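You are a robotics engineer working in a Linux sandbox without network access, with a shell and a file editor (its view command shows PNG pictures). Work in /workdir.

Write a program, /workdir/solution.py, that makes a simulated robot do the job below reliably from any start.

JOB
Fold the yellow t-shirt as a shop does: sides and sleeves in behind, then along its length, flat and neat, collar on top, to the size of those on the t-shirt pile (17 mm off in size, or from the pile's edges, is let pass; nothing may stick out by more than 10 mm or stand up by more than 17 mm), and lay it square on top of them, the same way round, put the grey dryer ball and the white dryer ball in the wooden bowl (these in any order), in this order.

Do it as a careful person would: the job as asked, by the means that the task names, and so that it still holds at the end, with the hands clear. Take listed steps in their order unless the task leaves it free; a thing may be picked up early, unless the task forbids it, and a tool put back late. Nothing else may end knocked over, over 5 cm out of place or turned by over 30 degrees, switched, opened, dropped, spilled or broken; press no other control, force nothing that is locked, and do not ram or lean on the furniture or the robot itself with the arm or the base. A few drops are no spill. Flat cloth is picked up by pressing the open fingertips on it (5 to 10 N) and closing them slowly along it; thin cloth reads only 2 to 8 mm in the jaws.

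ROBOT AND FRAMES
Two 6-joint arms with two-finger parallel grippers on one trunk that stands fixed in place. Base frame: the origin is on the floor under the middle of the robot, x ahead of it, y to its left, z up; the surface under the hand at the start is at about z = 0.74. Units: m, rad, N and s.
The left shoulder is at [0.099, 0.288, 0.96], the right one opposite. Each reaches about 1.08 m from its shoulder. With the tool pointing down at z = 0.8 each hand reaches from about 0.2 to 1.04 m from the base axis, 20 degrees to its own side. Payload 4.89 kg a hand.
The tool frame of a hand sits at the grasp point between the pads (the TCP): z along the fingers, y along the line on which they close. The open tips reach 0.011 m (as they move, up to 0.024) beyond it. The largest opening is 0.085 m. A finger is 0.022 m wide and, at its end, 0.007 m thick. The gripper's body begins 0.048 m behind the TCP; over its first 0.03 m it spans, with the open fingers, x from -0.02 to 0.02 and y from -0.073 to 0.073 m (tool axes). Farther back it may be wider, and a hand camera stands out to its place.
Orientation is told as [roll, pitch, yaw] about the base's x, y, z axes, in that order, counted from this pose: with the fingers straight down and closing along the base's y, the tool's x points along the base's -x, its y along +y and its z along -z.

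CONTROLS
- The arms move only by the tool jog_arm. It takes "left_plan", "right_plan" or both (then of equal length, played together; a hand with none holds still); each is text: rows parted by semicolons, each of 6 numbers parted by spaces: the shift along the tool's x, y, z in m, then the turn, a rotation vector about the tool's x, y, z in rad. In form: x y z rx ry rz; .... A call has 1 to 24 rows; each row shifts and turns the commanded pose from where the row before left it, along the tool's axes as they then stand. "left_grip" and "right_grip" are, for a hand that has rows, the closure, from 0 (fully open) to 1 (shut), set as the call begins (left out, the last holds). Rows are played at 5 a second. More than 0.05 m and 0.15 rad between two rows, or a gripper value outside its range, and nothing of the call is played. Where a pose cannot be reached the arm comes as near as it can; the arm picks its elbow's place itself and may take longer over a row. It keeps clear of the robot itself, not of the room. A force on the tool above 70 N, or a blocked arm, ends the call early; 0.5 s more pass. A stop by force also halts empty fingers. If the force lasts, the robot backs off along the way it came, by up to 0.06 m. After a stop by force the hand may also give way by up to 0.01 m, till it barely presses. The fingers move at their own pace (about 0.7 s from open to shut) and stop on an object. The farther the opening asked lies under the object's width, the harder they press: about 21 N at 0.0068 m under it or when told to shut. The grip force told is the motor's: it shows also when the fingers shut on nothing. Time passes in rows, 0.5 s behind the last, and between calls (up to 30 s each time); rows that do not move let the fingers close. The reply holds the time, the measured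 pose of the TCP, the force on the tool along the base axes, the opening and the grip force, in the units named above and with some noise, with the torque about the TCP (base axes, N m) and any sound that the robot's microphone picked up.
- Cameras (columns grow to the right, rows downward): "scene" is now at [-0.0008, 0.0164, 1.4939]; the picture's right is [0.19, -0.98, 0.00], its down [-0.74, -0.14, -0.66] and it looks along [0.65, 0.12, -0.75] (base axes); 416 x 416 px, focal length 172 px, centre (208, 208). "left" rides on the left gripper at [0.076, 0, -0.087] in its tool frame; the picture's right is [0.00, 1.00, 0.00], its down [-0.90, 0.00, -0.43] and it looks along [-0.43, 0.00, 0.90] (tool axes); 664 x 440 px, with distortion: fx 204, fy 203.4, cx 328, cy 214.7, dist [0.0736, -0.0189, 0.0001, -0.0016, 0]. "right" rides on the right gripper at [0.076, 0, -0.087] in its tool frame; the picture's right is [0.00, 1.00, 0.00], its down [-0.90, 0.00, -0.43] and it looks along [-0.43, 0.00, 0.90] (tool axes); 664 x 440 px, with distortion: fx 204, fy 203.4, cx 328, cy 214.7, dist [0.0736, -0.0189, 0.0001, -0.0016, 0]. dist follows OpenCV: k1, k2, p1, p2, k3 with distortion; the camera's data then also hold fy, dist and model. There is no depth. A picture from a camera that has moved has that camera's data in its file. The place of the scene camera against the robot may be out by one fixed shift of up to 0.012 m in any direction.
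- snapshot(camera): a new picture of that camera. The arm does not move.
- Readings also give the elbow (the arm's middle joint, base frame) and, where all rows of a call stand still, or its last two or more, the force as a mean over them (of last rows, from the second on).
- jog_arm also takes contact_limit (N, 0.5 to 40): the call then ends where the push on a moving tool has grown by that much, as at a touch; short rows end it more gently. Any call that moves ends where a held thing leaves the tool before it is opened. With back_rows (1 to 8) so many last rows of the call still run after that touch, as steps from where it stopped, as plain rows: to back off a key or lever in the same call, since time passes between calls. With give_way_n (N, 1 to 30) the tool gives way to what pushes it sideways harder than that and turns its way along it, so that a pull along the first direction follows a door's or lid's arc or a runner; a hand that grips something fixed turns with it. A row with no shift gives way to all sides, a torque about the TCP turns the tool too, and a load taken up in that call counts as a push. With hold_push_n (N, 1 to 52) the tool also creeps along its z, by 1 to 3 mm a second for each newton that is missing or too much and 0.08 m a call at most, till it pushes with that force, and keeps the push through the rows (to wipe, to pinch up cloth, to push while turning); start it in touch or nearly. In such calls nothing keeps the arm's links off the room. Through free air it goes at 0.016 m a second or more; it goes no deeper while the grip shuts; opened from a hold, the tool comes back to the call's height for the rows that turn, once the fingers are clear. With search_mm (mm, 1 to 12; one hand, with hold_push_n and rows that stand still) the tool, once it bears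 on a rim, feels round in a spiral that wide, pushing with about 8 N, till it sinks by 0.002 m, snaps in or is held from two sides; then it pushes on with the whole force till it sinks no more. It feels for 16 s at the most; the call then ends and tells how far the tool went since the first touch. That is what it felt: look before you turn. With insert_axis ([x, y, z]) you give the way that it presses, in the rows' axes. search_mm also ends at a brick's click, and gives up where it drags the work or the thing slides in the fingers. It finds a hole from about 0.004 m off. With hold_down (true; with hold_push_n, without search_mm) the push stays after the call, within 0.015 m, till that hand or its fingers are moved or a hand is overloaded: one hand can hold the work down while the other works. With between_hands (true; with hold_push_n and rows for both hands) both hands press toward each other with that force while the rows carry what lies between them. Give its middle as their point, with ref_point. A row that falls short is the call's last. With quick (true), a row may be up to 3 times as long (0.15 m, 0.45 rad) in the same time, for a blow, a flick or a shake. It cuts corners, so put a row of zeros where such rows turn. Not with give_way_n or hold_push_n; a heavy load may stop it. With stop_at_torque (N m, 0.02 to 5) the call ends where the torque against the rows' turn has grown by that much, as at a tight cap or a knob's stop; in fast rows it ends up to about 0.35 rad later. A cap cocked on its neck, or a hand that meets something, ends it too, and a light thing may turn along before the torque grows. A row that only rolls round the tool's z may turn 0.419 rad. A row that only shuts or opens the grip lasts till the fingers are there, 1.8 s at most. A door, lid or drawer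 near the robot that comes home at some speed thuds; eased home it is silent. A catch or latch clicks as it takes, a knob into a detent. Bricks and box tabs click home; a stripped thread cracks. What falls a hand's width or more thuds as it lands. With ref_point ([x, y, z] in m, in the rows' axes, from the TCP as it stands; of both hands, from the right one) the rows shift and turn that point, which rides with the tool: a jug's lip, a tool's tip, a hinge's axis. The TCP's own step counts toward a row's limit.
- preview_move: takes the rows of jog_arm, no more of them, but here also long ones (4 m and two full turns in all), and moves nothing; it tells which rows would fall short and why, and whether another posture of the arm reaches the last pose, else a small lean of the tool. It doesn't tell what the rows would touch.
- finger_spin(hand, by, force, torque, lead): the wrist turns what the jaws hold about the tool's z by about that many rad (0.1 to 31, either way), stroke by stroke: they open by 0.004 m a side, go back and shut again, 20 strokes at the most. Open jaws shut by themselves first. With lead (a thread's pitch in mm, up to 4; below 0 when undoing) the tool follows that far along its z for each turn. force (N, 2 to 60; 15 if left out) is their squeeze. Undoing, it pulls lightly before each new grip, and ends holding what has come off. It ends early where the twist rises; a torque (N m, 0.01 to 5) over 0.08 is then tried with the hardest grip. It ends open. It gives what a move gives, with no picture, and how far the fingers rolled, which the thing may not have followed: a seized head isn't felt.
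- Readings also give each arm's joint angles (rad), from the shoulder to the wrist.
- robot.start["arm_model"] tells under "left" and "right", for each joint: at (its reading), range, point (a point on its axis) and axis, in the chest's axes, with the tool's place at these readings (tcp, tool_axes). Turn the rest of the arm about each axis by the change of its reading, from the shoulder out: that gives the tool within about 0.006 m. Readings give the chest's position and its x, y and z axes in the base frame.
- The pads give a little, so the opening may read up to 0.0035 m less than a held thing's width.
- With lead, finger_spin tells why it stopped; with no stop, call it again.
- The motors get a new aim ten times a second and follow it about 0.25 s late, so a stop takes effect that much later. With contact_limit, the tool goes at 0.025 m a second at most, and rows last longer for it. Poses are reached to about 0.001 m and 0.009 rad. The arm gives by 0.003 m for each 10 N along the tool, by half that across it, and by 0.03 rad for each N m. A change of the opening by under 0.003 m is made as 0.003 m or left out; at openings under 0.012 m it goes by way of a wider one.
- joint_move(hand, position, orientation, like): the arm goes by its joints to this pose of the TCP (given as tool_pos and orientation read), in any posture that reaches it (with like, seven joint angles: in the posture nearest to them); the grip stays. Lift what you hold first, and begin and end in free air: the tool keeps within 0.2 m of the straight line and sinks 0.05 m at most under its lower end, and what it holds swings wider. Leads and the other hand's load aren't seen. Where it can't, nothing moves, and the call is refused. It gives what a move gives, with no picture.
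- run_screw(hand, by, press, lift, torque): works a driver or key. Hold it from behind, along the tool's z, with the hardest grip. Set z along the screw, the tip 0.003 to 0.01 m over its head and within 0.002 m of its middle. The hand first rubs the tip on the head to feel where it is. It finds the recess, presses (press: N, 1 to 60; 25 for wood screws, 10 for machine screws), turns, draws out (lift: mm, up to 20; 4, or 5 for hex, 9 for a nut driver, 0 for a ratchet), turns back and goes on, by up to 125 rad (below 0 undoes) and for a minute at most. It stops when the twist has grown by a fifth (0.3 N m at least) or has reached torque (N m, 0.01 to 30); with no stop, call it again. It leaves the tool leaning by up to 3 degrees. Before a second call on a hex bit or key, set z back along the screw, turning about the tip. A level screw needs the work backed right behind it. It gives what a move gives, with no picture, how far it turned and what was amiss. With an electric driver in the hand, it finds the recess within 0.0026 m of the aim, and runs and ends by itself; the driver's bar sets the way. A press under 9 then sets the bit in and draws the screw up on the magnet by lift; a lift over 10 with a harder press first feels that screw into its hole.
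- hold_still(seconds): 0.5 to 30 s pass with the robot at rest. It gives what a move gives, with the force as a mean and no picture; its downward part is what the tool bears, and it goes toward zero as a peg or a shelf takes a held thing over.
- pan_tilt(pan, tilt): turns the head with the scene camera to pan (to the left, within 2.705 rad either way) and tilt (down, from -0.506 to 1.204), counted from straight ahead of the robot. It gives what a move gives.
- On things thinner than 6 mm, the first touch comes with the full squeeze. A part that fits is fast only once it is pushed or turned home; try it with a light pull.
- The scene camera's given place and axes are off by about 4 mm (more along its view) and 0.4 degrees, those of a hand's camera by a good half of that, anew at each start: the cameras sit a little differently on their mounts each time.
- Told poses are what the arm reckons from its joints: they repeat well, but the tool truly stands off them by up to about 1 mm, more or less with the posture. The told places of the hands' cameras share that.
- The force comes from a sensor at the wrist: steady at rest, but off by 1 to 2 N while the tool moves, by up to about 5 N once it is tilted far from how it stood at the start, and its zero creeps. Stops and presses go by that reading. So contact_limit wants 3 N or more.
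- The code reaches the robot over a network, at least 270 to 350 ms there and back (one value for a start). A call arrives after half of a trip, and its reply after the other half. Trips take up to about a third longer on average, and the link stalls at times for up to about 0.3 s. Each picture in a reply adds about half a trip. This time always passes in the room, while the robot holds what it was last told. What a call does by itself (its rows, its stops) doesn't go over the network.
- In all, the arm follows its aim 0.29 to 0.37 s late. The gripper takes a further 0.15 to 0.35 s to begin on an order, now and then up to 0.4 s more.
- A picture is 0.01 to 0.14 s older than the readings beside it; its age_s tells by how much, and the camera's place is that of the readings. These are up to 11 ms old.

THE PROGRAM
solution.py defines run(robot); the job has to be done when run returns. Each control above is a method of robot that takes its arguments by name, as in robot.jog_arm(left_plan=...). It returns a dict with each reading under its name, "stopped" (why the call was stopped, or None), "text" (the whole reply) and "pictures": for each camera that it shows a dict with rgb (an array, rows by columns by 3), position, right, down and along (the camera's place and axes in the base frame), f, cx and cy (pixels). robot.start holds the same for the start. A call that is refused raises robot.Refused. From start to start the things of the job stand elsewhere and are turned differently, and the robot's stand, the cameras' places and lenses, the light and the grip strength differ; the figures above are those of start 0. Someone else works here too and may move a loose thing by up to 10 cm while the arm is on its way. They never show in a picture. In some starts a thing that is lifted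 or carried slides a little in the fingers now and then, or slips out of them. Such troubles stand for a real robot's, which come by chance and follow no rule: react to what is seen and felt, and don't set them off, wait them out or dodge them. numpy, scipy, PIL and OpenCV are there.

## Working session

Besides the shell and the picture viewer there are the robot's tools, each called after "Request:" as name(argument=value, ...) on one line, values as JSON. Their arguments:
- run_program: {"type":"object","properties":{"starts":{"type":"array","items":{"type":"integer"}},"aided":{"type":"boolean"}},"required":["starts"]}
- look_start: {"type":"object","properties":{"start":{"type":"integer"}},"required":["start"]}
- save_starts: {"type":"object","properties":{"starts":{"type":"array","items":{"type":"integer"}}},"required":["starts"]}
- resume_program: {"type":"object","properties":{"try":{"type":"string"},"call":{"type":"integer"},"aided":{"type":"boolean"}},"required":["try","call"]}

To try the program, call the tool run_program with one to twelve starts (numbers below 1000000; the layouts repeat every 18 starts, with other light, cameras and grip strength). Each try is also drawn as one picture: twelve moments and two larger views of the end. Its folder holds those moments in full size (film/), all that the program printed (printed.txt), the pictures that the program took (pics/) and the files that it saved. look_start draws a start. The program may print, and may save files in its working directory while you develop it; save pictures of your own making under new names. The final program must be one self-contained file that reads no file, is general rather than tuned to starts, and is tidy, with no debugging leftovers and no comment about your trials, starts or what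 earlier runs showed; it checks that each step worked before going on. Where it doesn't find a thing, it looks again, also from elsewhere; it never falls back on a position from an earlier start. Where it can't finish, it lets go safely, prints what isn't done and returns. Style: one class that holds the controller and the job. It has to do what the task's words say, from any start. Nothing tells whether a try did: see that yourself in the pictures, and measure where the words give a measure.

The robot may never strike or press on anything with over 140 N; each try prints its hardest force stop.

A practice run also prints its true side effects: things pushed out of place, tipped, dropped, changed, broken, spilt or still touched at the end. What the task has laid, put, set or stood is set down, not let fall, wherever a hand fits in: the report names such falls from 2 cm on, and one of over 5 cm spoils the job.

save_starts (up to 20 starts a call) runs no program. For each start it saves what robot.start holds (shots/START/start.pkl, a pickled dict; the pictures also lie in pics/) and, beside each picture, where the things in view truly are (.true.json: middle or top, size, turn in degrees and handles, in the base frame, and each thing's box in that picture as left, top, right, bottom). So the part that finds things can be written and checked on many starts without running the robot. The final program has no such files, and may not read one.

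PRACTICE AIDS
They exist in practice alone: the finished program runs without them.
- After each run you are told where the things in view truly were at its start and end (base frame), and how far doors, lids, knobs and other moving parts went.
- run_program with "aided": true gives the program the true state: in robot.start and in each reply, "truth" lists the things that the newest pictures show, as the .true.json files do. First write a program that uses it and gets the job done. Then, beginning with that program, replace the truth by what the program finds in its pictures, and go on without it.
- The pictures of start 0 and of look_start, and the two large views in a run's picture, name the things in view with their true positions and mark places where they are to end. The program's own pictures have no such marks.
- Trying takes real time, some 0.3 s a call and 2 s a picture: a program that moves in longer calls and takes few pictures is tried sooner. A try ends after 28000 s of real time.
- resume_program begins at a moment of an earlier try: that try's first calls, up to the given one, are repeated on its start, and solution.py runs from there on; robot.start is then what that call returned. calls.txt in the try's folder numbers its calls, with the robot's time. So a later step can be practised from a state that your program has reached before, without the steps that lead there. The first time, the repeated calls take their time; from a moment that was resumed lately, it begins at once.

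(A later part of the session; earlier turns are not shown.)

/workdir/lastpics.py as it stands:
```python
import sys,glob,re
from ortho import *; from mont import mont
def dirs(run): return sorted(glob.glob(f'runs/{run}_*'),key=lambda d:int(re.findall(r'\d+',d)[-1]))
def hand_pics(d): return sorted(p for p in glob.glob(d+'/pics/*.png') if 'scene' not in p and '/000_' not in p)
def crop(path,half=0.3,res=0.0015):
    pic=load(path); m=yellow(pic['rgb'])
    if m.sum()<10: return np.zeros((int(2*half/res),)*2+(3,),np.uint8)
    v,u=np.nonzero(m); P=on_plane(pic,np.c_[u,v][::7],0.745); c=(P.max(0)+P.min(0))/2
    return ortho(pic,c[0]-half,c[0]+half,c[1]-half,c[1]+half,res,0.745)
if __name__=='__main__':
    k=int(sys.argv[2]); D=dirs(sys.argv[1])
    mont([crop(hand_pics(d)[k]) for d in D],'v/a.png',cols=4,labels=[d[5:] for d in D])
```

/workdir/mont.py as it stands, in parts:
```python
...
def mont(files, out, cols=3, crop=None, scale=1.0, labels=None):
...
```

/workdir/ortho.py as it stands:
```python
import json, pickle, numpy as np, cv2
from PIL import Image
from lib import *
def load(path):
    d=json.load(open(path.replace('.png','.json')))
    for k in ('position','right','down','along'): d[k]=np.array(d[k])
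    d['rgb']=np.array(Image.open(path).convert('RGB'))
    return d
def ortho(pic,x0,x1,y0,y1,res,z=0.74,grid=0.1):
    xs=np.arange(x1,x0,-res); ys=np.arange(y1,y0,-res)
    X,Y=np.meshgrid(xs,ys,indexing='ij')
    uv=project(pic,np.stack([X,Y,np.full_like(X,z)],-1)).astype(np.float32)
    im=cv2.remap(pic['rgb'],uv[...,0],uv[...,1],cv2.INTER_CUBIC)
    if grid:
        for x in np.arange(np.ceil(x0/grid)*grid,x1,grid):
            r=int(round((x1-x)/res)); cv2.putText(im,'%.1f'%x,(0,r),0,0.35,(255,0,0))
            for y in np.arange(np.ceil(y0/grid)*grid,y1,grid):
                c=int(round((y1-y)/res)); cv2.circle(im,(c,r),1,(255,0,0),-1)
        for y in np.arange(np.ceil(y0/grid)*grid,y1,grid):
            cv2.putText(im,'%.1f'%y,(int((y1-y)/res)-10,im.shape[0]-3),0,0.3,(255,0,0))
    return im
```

View /workdir/v/b.png

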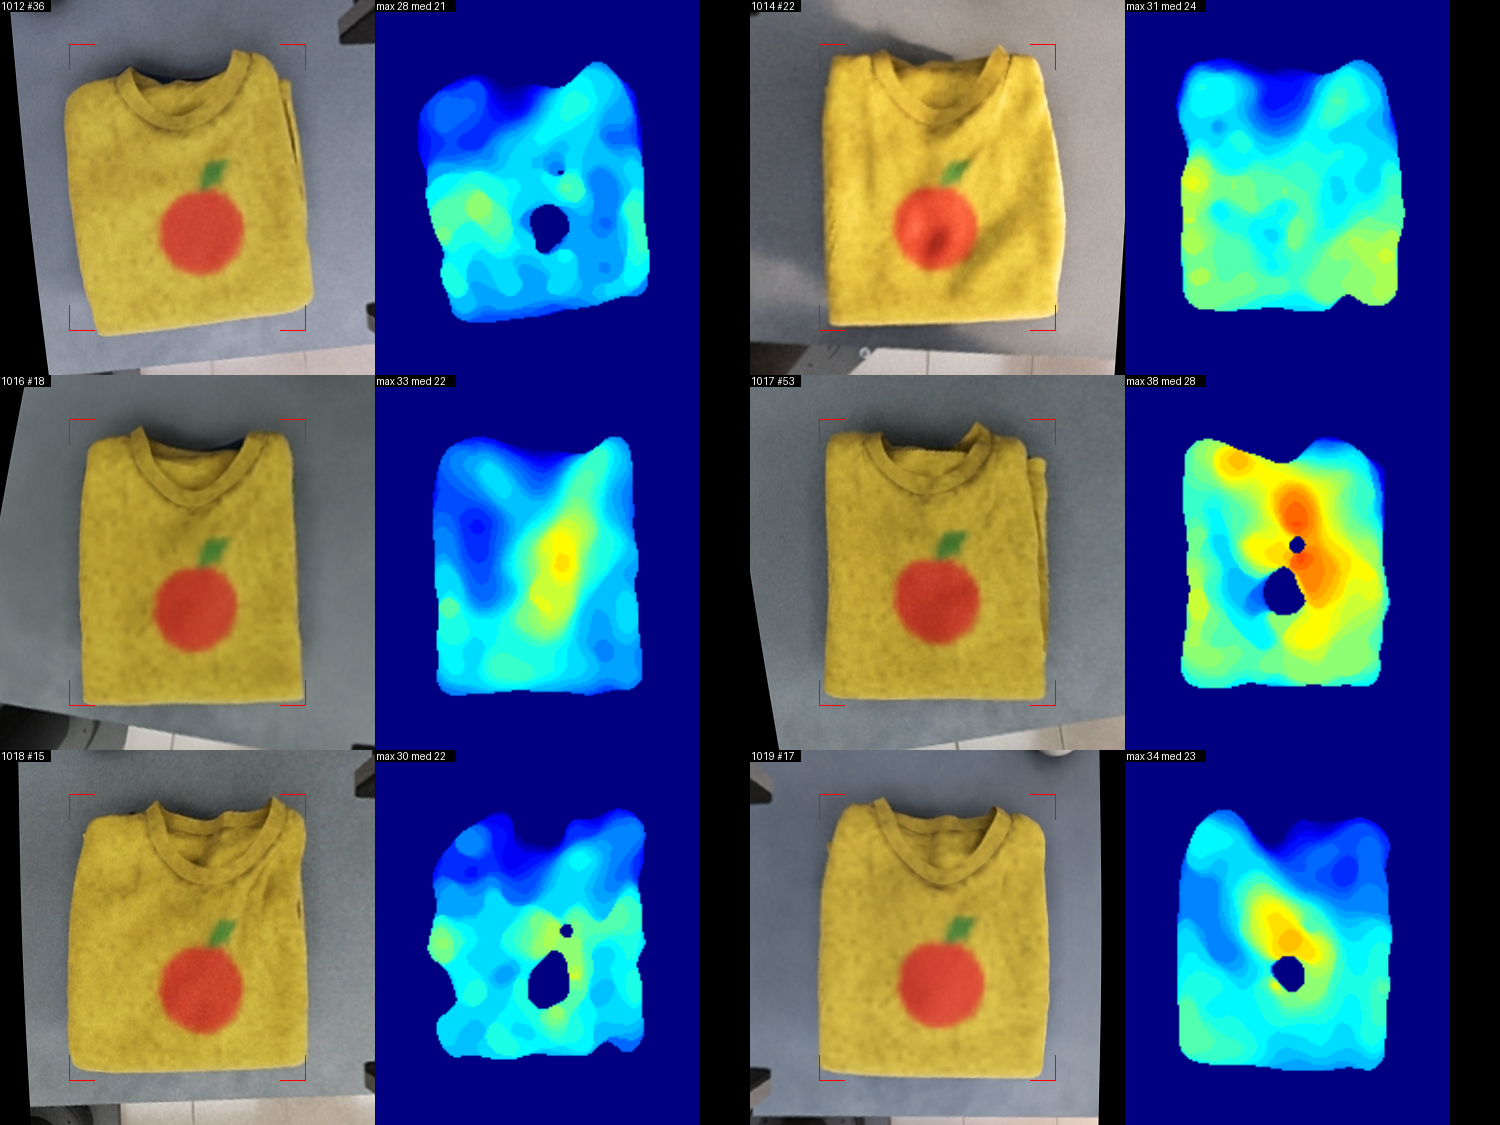

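View /workdir/v/a.png

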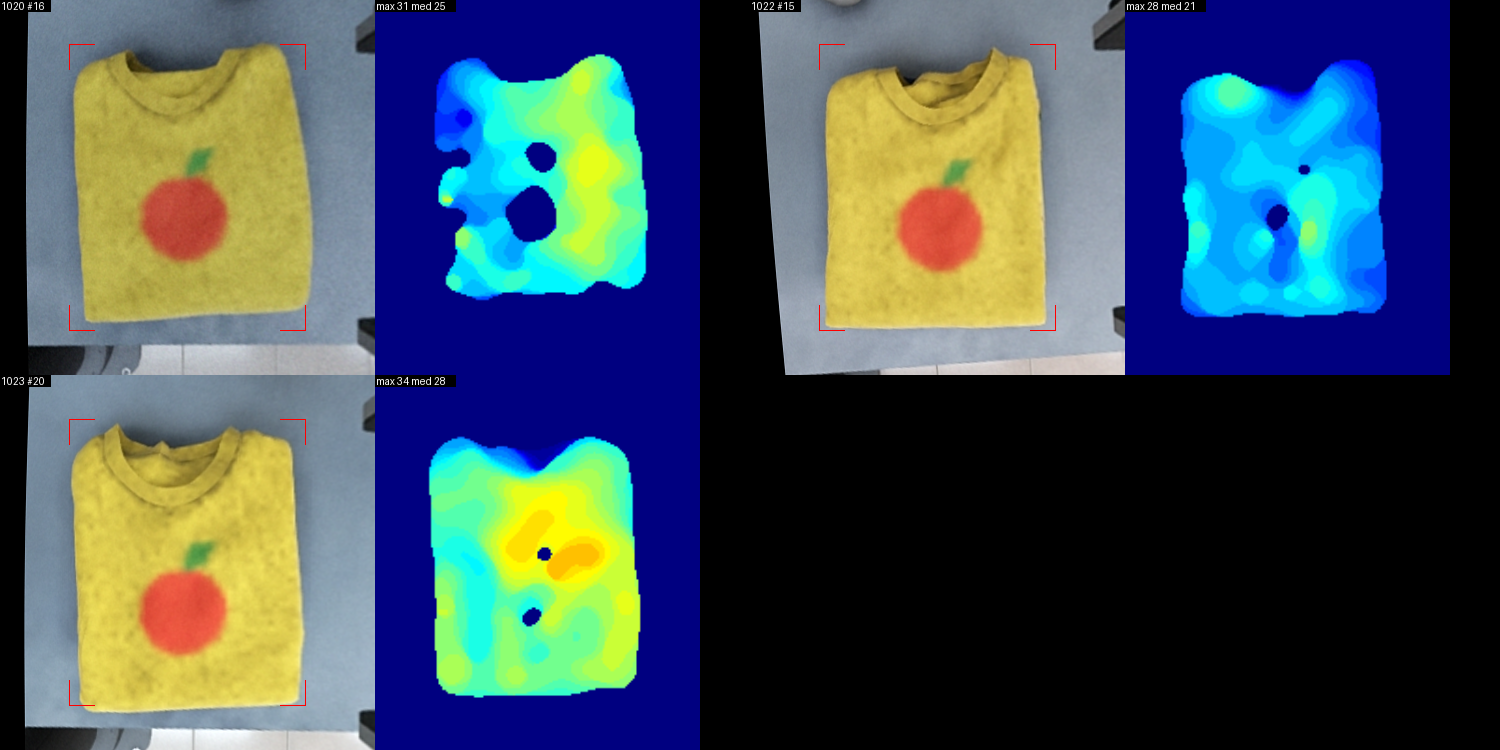

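```bash
cd /workdir; export OMP_NUM_THREADS=1 OPENBLAS_NUM_THREADS=1; cat > allpics.py <<'E'
import sys
from lastpics import *
d=f'runs/{sys.argv[1]}_start{sys.argv[2]}'; H=hand_pics(d); a,b=int(sys.argv[3]),int(sys.argv[4]); half=float(sys.argv[5]); res=float(sys.argv[6])
K=list(range(len(H)))[a:b or None]
mont([crop(H[k],half,res) for k in K],'v/a.png',cols=int(sys.argv[7]),labels=['#%d %s'%(k,H[k].split('/')[-1][:5]) for k in K])
E
python3 allpics.py 031 1021 0 48 0.4 0.004 8; cp v/a.png v/b.png; python3 allpics.py 031 1021 48 96 0.4 0.004 8
```

```text
(no output)
```

View /workdir/v/b.png

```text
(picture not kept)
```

View /workdir/v/a.png

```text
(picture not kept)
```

```bash
cd /workdir; cat src/d_spread.py; cat src/f_balls.py
```

```text
    # ---- Making room ----

    def pile_at(self, y):
        """The pile as it would lie if it were slid sideways to this y."""
        return self.things['pile']._replace(middle=np.array([self.things['pile'].middle[0], y]), axis=AHEAD)

    def follow(self, strokes, opening, hands=HANDS[::-1], **options):
        """Take a hand along the first of some strokes that it can follow, as far as it gets.

        A stroke has five points: over its start, its start, its end, backed off, and clear. Each is given as place,
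        height, line between the fingers, lean and length of a row. Returns the place where the stroke ended, or None.
        """
        for stroke, hand, flip in itertools.product(strokes, hands, (0, 1)):
            first = angle_of(stroke[0][2])
            turn = wrapped(first + (flip - 0.5) * np.pi)
            legs = [Leg({hand: np.r_[place, self.table + height, turn + wrapped(angle_of(line) - first), lean]},
                        step, opening, 0, True) for place, height, line, lean, step in stroke]
            start = {other: self.parked(other, [point[0] for point in stroke]) for other in HANDS} | legs[0].goals
            planned = self.plan(legs[1:], start)[0]
            if planned and self.reach(hand, start[hand], opening):
                self.play(planned[:1])
                with contextlib.suppress(Halted):
                    self.play(planned[1:2], **options)
                end = self.aim[hand][:2]
                for before, leg in zip(legs[2:], legs[3:]):
                    self.shift([hand], (leg.goals[hand] - before.goals[hand])[:3], leg.step, opening)
                return end
        return None

    def stroke(self, name, goal):
        """Push the pile at its lowest shirt, or draw the empty bowl with the fingers spread in it, toward a goal."""
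        thing = self.things.pop(name)
        if name == 'pile':
            side = np.sign(left_of(thing.axis) @ (goal.middle - thing.middle))
            line = [(thing, 0.03, 0.1, 0.1), (thing, 0.03, 0.0012, 0.03), (goal, 0.0, 0.0012, 0.03),
                    (goal, 0.03, 0.003, 0.03), (goal, 0.04, 0.13, 0.04)]
            strokes = [[(at.middle - side * left_of(at.axis) * (at.half[1] + gap), height, at.axis,
                         -lean * side * left_of(at.axis), step) for at, gap, height, step in line] for lean in (0.25, 0.15)]
        else:
            way, outward = unit(goal.middle - thing.middle), unit(goal.middle - self.arms['left'].base[:2])
            line = [(thing.middle, 0.12, 0.1), (thing.middle, 0.016, 0.03), (goal.middle + 0.016 * way, 0.016, 0.015),
                    (goal.middle, 0.016, 0.02), (goal.middle, 0.12, 0.04)]
            strokes = [[(place, height, way, -lean * outward, step) for place, height, step in line] for lean in (0, 0.2)]
        try:
            end = self.follow(strokes, JAW) if name == 'pile' else self.follow(strokes, BALL_LOOSE, HANDS, contact_limit=12)
            if end is None:
                raise Halted('the %s is out of reach' % name)
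            thing = goal._replace(middle=goal.middle + end - strokes[0][2][0])
        finally:
            self.things[name] = thing

    def slide(self, name, goal):
        """Slide the pile or the bowl along the table till it is seen at a goal, and note where it belongs."""
        thing = self.homes.setdefault(name, self.things[name])
        ends = np.array([self.things[name].middle, goal.middle])
        path = Thing(ends.mean(0), AHEAD, thing.half + np.abs(ends[1] - ends[0]) / 2, thing.radius + 0.06, self.table)
        self.clear_of_balls([path])
        for strokes_left in (4, 3, 2, 1, 0):
            with contextlib.suppress(Halted):
                self.see(name, 0.17 if name == 'pile' else 0.1)
            if (np.abs(goal.middle - self.things[name].middle) < [0.035, 0.025]).all():
                return
            if strokes_left:
                self.stroke(name, goal)
        raise Halted('the %s could not be moved' % name)

    def clear_of_balls(self, zones):
        """Move the balls that lie in these zones out of the way."""
        for name in BALLS:
            if name in self.things and min(distance_to(zone, self.things[name].middle) for zone in zones) < BALL_RADIUS:
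                self.move_ball(name, self.hands_for(name)[:1], zones + self.work_zones)

    def best_place(self, outline, names=('pile', 'bowl')):
        """Where a flat shirt of this outline is to begin, clear of these things and well in reach; and its room there."""
        (front, right), (_, left) = self.bounds
        near = max(front + 0.01, 0.28)
        places = level_grid((near, right + 0.3), (near + 0.11, left - 0.3), 0.01, 0)[..., :2].reshape(-1, 2)
        points = places[:, None] + np.vstack([outline * [1, share] for share in (1, 0.5, 0)])
        room = np.min([distance_to(self.things[name], points).min(1) for name in names], 0)
        best = np.argmax(8 * np.minimum(room, 0.035) - 0.6 * np.abs(places[:, 1]) - places[:, 0])
        return places[best], room[best]

    def make_room(self):
        """Choose where to spread and to fold the shirt, and clear these places.

        A bowl or a pile that crowds them out of the reach of both arms is slid aside.
        """
        collar_ahead = self.pattern[::6, ::-1]
        collar_near = [LENGTH, 0] - collar_ahead
        bowl = self.things['bowl']
        if self.best_place(collar_ahead, ['bowl'])[0][1] < -0.2:
            self.slide('bowl', bowl._replace(middle=np.array([bowl.middle[0], self.bounds[1, 1] - 0.13])))
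        place, room = self.best_place(collar_near)
        if place[1] > 0.11 or room < 0.01:
            self.slide('pile', self.pile_at(self.best_place(collar_ahead, ['bowl'])[0][1] - 0.35))
        self.spread_place, self.fold_place = self.best_place(collar_ahead)[0] + 0.02 * AHEAD, self.best_place(collar_near)[0]
        self.work_zones = [Thing(place + 0.24 * AHEAD, AHEAD, np.array([0.26, width]), 0.05, self.table)
                           for place, width in ((self.spread_place - 0.02 * AHEAD, 0.23), (self.fold_place, 0.16))]
        self.clear_of_balls(self.work_zones)

    # ---- Spreading the shirt ----

    def drag_out(self, shirt, toward):
        """Lift the shirt by the tip that lies farthest in a direction, and lay it out long across the work place."""
        corners = self.corners(shirt.edge)[0]
        end, way = np.array([max(self.bounds[0, 0] + 0.18, 0.4), self.spread_place[1] + 0.3]), unit([-0.12, 1])

        def options():
            for rank, index in enumerate(corners[np.argsort(-(shirt.edge[corners] @ toward))]):
                tip = self.tip_pinch(shirt, index)
                for turn, short in itertools.product((0, 0.5, -0.5, 1.0, -1.0, 1.57), (0, 0.08)):
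                    pinch = tip._replace(across=heading(angle_of(tip.across) + turn))
                    stations = self.lay_stations([pinch.point], [end - short * way], way, 0.42, 0.04, 0.0)
                    stations[0] = stations[0]._replace(height=0.08)
                    stations[1] = stations[1]._replace(points=[pinch.point], height=0.36)
                    stations[-1] = stations[-1]._replace(height=0.015)
                    stations += self.leave_stations(stations[-1], way, 0.035, 0.02, 0.03)
                    yield 10 * rank + 2 * abs(turn), [pinch], stations

        expected = np.array([end + 0.03 * way, *(end - 0.42 * way + np.outer([0.13, -0.13], AHEAD))])
        return self.best_handling(options()), expected

    def lay_forward(self, pinches, stretch, length=0.31):
        """Lift the shirt at two pinches and lay it out with them at the far side, level with each other."""
        held = np.array([pinch.point for pinch in pinches])
        apart = np.outer([0.5, -0.5], LEFT) * np.sign(held[0, 1] - held[1, 1]) * (norm(held[0] - held[1]) + stretch)

        def options():
            for rank, (side, short, drag) in enumerate(itertools.product((1, -1), (0.0, 0.05, 0.1), (0.06, 0.0, -0.06))):
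                ends = self.spread_place + (length - short) * AHEAD + side * apart
                stations = self.lay_stations(held, ends, AHEAD, length, drag)
                yield 1.5 * rank, pinches, stations + self.leave_stations(stations[-1], AHEAD, 0.03, 0.025, 0.02)

        expected = self.spread_place + [[-0.03, 0.2], [-0.03, -0.2], [length + 0.02, 0.25], [length + 0.02, -0.25]]
        return self.best_handling(options()), expected

    def lay_by_ends(self, shirt):
        """Lay the shirt out by the two ends of its outline."""
        first = shirt.edge[:, 1].argmax()
        ends = first, norm(shirt.edge - shirt.edge[first]).argmax()
        return self.lay_forward([self.tip_pinch(shirt, index) for index in ends], 0.01)

    def lay_by_tips(self, shirt):
        """Lay the shirt out by the tip that hung lowest and the nearer one of the two by which it hung."""
        corners = self.corners(shirt.edge)[0]
        lowest, held = corners[shirt.edge[corners, 0].argmin()], (shirt.edge @ [[0.6, 0.6], [0.8, -0.8]]).argmax(0)
        apart = norm(shirt.edge[held] - shirt.edge[lowest])
        nearer = held[np.argmin(apart + (apart < 0.2))]
        return self.lay_forward([self.tip_pinch(shirt, index) for index in (lowest, nearer)], 0.01, 0.42)

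    def lay_by_sleeves(self, shirt, side):
        """Lay the shirt out by the sleeve that lies open and the tip of its outline opposite to it."""
        sleeve = norm(shirt.edge - shirt.place([side * (CUFF_TOP[0] + 0.01), CUFF_TOP[1] + 0.005])).argmin()
        opposite = np.argmax(shirt.edge @ unit(shirt.place([-side * 0.2, 0.3]) - shirt.place([side * 0.2, 0.33])))
        pinches = [self.tip_pinch(shirt, index) for index in (sleeve, opposite)]
        across = left_of(unit(pinches[0].point - pinches[1].point))
        return self.lay_forward([pinch._replace(across=across) for pinch in pinches], 0.015)

    def lay_by_hem(self, shirt, turn_over):
        """Lift the shirt by the corners of its hem and lay it out, collar near if the wrists can turn so far."""
        pinches = []
        gather, inset, stretch = 0.028, 0.015, 0.012
        for side in (1, -1):
            out = side * shirt.across
            point = self.edge_along(shirt, shirt.place([side * 0.136, 0.02]), out) - inset * out
            point = self.edge_along(shirt, point, -shirt.along) + (gather / 2 - 0.004) * shirt.along
            pinches.append(Pinch(point, shirt.along))
        held, face = np.array([pinch.point for pinch in pinches]), -1 if turn_over else 1
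        span = np.clip(2 * (HEM[0] - inset) + stretch, norm(held[0] - held[1]), norm(held[0] - held[1]) + 0.015 + stretch)
        ways = [(-AHEAD, self.fold_place + LENGTH * AHEAD)]
        ways += [(side * LEFT, self.spread_place + [0.22, -side * 0.22]) for side in (1, -1)]

        def options():
            for rank, (along, hem) in enumerate(ways):
                if face * shirt.along @ along < -0.45:
                    continue
                ends = hem + 0.03 * along - np.outer([0.5, -0.5], left_of(along)) * face * span
                for drag in (0.06, 0.03, 0.0, -0.03):
                    stations = self.lay_stations(held, ends, -along, 0.43, drag)
                    stations += self.leave_stations(stations[-1], -along, 0.024, 0.045)
                    yield 30 * bool(rank) - 60 * drag, pinches, stations

        return self.best_handling(options(), gather), self.fold_place + [LENGTH, 0] - self.pattern[::8, ::-1]

    def spread(self, expected):
        """Lay the shirt out again and again till it lies flat, front down and collar near.

        Each way of laying it out gives a plan and the points round which the shirt is expected afterwards.
        """
        done = [None]
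        for _ in range(16):
            shirt = self.fit_pattern(self.see_shirt(expected))
            hem, neck, sleeves = ([self.shows(shirt, (side * v, u), radius) for side in (1, -1)]
                                  for v, u, radius in ((*HEM, 0.08), (*NECK_POINT, 0.05), (0.2, 0.31, 0.09)))
            flat, front_up = shirt.score > 0.9 and shirt.area > 0.125, shirt.print is not None
            self.note('fit %.2f hem %.2f neck %.2f sleeves %s area %.3f print %d along %.0f' % (shirt.score, min(hem), min(neck), np.round(sleeves, 2), shirt.area, front_up, np.degrees(angle_of(shirt.along))))
            neat = min(hem + neck) > (0.5 if done[-2:] == ['hem'] * 2 else 0.72)
            if flat and neat and not front_up and shirt.along @ AHEAD < -0.96:
                return shirt
            steps = {}
            if (flat or shirt.score > 0.6 and min(hem) > 0.7) and done[-4:] != ['hem'] * 4:
                steps['hem'] = lambda: self.lay_by_hem(shirt, front_up or not flat and shirt.along @ AHEAD > 0)
            if shirt.score > 0.5 and shirt.area > 0.07 and max(sleeves) > 0.7 and done[-2:] != ['sleeves'] * 2:
                steps['sleeves'] = lambda: self.lay_by_sleeves(shirt, (1, -1)[np.argmax(sleeves)])
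            laid_forward = done[-1] in ('ends', 'sleeves', 'tips')
            if laid_forward and self.failures < 2 and shirt.area > 0.05 and done[-2:] != ['tips'] * 2:
                steps['tips'] = lambda: self.lay_by_tips(shirt)
            if done[-1] == 'drag' and self.failures < 3 and (np.ptp(shirt.edge[:, 1]) > 0.39 or done[-3:] == ['drag'] * 3):
                steps['ends'] = lambda: self.lay_by_ends(shirt)
            steps['drag'] = lambda: self.drag_out(shirt, AHEAD - LEFT if done[-1] in (None, 'drag') else -AHEAD)
            for name, step in steps.items():
                handling, expected = step()
                self.note(name, handling and handling.cost)
                if handling:
                    break
            else:
                raise Halted('the shirt is out of reach')
            if self.handle(handling, ONE_LAYER):
                done.append(name)
            else:
                expected = np.vstack([expected, shirt.edge[::8]])
        raise Halted('the shirt could not be spread flat')

    # ---- The balls ----

    def ball_poses(self, hand, place, height, opening, across=None):
        """Poses that have a ball at this place and height between the fingertips, best first.

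        The fingers close along the given line, or else where they keep farthest from other things.
        """
        yaws = np.arange(-6, 7) * np.pi / 6 if across is None else wrapped(angle_of(across) + np.array([0.5, -0.5]) * np.pi)
        turns, tcp, axes = self.turned_poses(yaws, opening)
        poses = np.c_[np.r_[place, self.table + height] - BALL_DEPTH * axes[:, :, 2] - tcp, turns[:, 3:]]
        fingers = place + 0.05 * np.stack([axes[:, :2, 1], -axes[:, :2, 1]])
        room = np.min([distance_to(thing, fingers).min(0) for thing in self.things.values()], 0)
        cost = norm(poses[:, 4:]) + 2 * np.abs(axes[:, 2, 1]) - 20 * np.minimum(room, 0.03)
        cost += 0.05 * np.abs(poses[:, 3] - self.aim[hand][3])
        good = (self.posture(hand, poses, opening)[0] > 0.004) & (self.posture(hand, poses + RAISE, opening)[0] > 0.004)
        good &= norm(poses[:, 4:]) < 0.6
        return poses[good][np.argsort(cost[good])]

    def reaches(self, hand, name):
        """Whether a hand can handle a ball at the place of a thing."""
        thing = self.things.pop(name)
        poses = self.ball_poses(hand, thing.middle, BALL_RADIUS + BOWL_FLOOR, JAW)
        self.things[name] = thing
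        return (norm(poses[:, 4:]) < 0.45).sum() > 10

    def free_spot(self, near, hands, avoid=()):
        """The nearest free place for a ball that these hands reach."""
        spots = level_grid(self.bounds[0] + 0.12, self.bounds[1] - [0.22, 0.2], 0.02, 0)[..., :2].reshape(-1, 2)
        spots = spots[np.min([distance_to(thing, spots) for thing in (*self.things.values(), *avoid)], 0) > 0.07]
        for hand in hands:
            poses = np.c_[spots, np.tile([self.table + 0.12, 0, 0, 0], (len(spots), 1))]
            spots = spots[self.posture(hand, poses, JAW)[0] > (-0.01 if len(hands) == 1 else 0.01)]
        if not len(spots):
            raise Halted('there is no free place for a ball')
        return spots[norm(spots - near).argmin()]

    def ball_near(self, picture, place):
        """The loose ball that a picture shows nearest to a place, or None."""
        loose = [ball for ball in self.balls_in(picture, place, 0.13)
                 if all(distance_to(thing, ball.middle) > 0 for thing in self.things.values())]
        return min(loose, key=lambda ball: norm(ball.middle - place), default=None)

    def hover(self, hand, ball):
        """Take the open hand over a ball."""
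        if not any(self.reach(hand, pose + RAISE, JAW) for pose in self.ball_poses(hand, ball.middle, BALL_RADIUS, JAW)[:8]):
            raise Halted('a ball is out of reach')

    def pick_ball(self, name, hand):
        """Look at a ball from over it, or else from farther off, till it is found under the hand; then grip and lift it."""
        ball = self.things.pop(name)
        try:
            for _ in range(4):
                self.hover(hand, ball)
                seen = self.ball_near(self.picture(hand), ball.middle)
                if seen is None:
                    seen = self.ball_near(self.look(ring(ball.middle, 0.17)), ball.middle)
                    if seen is None:
                        raise Halted('a ball is not where it was')
                    self.hover(hand, ball)
                before, ball = ball, seen
                if norm(ball.middle - before.middle) < 0.015:
                    break
            self.shift([hand], np.r_[ball.middle - before.middle, -0.6 * RAISE[2]], 0.04, JAW)
            self.shift([hand], [0, 0, -0.4 * RAISE[2]], 0.02, JAW, contact_limit=8)
            self.set_opening(hand, BALL_GRIP)
            self.shift([hand], RAISE[:3], 0.03, BALL_GRIP)
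            if not self.holds_ball(hand):
                raise Halted('the fingers missed the ball')
        except Halted:
            self.things[name] = ball
            raise

    def holds_ball(self, hand):
        return self.opening[hand] == BALL_GRIP and self.reply[hand + '_grip_width'] > BALL_GRIP + 0.003

    def set_opening(self, hand, opening):
        """Open or close the fingers, with the TCP staying where it is."""
        drops = [self.finger_drop(self.frame[hand][1], width) for width in (opening, self.opening[hand])]
        self.shift([hand], [0, 0, drops[1] - drops[0]], 0.03, opening, rest=3)

    def set_ball_down(self, hand, place, floor, across=None):
        """Lower the ball in a hand till it touches down, let go of it and lift the hand."""
        poses = self.ball_poses(hand, place, floor + BALL_RADIUS, BALL_GRIP, across)
        down = next((pose for pose in poses[:8] if self.reach(hand, pose + RAISE, BALL_GRIP)), None)
        if down is None or not self.holds_ball(hand):
            raise Halted('the ball could not be carried to its place')
        self.shift([hand], -0.5 * RAISE[:3], 0.04, BALL_GRIP)
        with contextlib.suppress(Halted):
            self.shift([hand], -0.54 * RAISE[:3], 0.01, BALL_GRIP, contact_limit=4)
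        if self.aim[hand][2] < down[2] + 0.02:
            self.set_opening(hand, BALL_LOOSE)
        self.shift([hand], RAISE[:3], 0.03, self.opening[hand])
        if self.opening[hand] != BALL_LOOSE:
            raise Halted('something is in the way of the ball')

    def move_ball(self, name, hands, avoid=()):
        """Move a ball with the first of these hands to a free place that they all reach."""
        ball = self.things[name]
        spot = self.free_spot(ball.middle, hands, avoid)
        self.pick_ball(name, hands[0])
        self.set_ball_down(hands[0], spot, 0.0)
        self.things[name] = ball._replace(middle=spot)

    def put_ball_in_bowl(self, name, hand):
        """Set a ball down in the bowl, at one side of it, opposite a ball that is there."""
        self.pick_ball(name, hand)
        picture = self.see('bowl', 0.085, hands=[hand], opening=BALL_GRIP)
        bowl = self.things.pop('bowl')
        try:
            inside = self.balls_in(picture, bowl.middle, 0.045, True)
            side = unit(bowl.middle - (inside[0].middle if inside else self.arms[hand].base[:2]))
            place = inside[0].middle + 0.052 * side if inside else bowl.middle + 0.024 * side
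            offset = np.clip((place - bowl.middle) @ side, 0.018, 0.04)
            self.note('bowl', bowl.middle, 'inside', [b.middle for b in inside], 'offset', offset)
            self.set_ball_down(hand, bowl.middle + offset * side, BOWL_FLOOR, left_of(side))
        finally:
            self.things['bowl'] = bowl

    def hands_for(self, name):
        """The hands that reach a ball, the nearer one first."""
        hands = [hand for hand in HANDS if self.reaches(hand, name)]
        if not hands:
            raise Halted('a ball is out of reach')
        return sorted(hands, key=lambda hand: norm(self.things[name].middle - self.arms[hand].base[:2]))

    def bring_ball(self, name):
        """Put a ball in the bowl, by way of the table if no one hand reaches both."""
        hand = max(self.hands_for(name), key=lambda hand: self.reaches(hand, 'bowl'))
        if not self.reaches(hand, 'bowl'):
            other = HANDS[hand == 'left']
            self.move_ball(name, [hand, other])
            hand = other
        self.put_ball_in_bowl(name, hand)
```

```bash
cd /workdir; export OMP_NUM_THREADS=1 OPENBLAS_NUM_THREADS=1; cat > ov.py <<'E'
import sys
from lastpics import *
# ov.py "[(start,k,x,y,z),...]" half res cols
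ims=[];L=[]; half=float(sys.argv[3]); res=float(sys.argv[4])
for s,k,x,y,z in eval(sys.argv[2]):
    H=hand_pics(f'runs/{sys.argv[1]}_start{s}'); ims.append(ortho(load(H[k]),x-half,x+half,y-half,y+half,res,z)); L.append('%d #%d %s'%(s,k,H[k].split('/')[-1][:5]))
mont(ims,'v/a.png',cols=int(sys.argv[5]),labels=L)
E
python3 ov.py 031 "[(1021,13,0.68,-0.08,0.75),(1021,14,0.68,-0.08,0.755),(1021,15,0.6,-0.81,0.776),(1021,16,0.6,-0.81,0.776),(1021,17,0.6,-0.44,0.776),(1021,18,0.6,-0.44,0.79),(1021,19,0.6,-0.44,0.776),(1021,28,0.6,-0.44,0.776)]" 0.24 0.0012 4; sed -n '88,125p' runs/031_start1021/calls.txt | tr '\n' ';'; cp v/a.png v/b.png; python3 allpics.py 031 1015 0 56 0.4 0.004 8
```

```text
88 206.6 s jog_arm;89 208.2 s jog_arm;90 211.6 s jog_arm;91 216.8 s jog_arm;92 221.9 s jog_arm;93 224.9 s jog_arm;94 227.2 s jog_arm;95 227.6 s snapshot;96 230.1 s jog_arm;97 231.5 s jog_arm;98 234.3 s jog_arm;99 235.7 s jog_arm;100 237.1 s jog_arm;101 238.7 s jog_arm;102 240.1 s jog_arm;103 242.8 s jog_arm;104 244.2 s jog_arm;105 245.6 s jog_arm;106 247.4 s jog_arm;107 247.9 s snapshot;108 250.1 s jog_arm;109 251.8 s jog_arm;110 254.7 s jog_arm;111 256.1 s jog_arm;112 257.7 s jog_arm;113 259.8 s jog_arm;114 260.1 s snapshot;115 262.4 s jog_arm;116 264.1 s jog_arm;117 266.6 s jog_arm;118 268.0 s jog_arm;119 269.6 s jog_arm;120 271.7 s jog_arm;121 272.1 s snapshot;122 273.7 s jog_arm;123 274.0 s snapshot;124 277.4 s jog_arm;125 277.8 s snapshot;
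```

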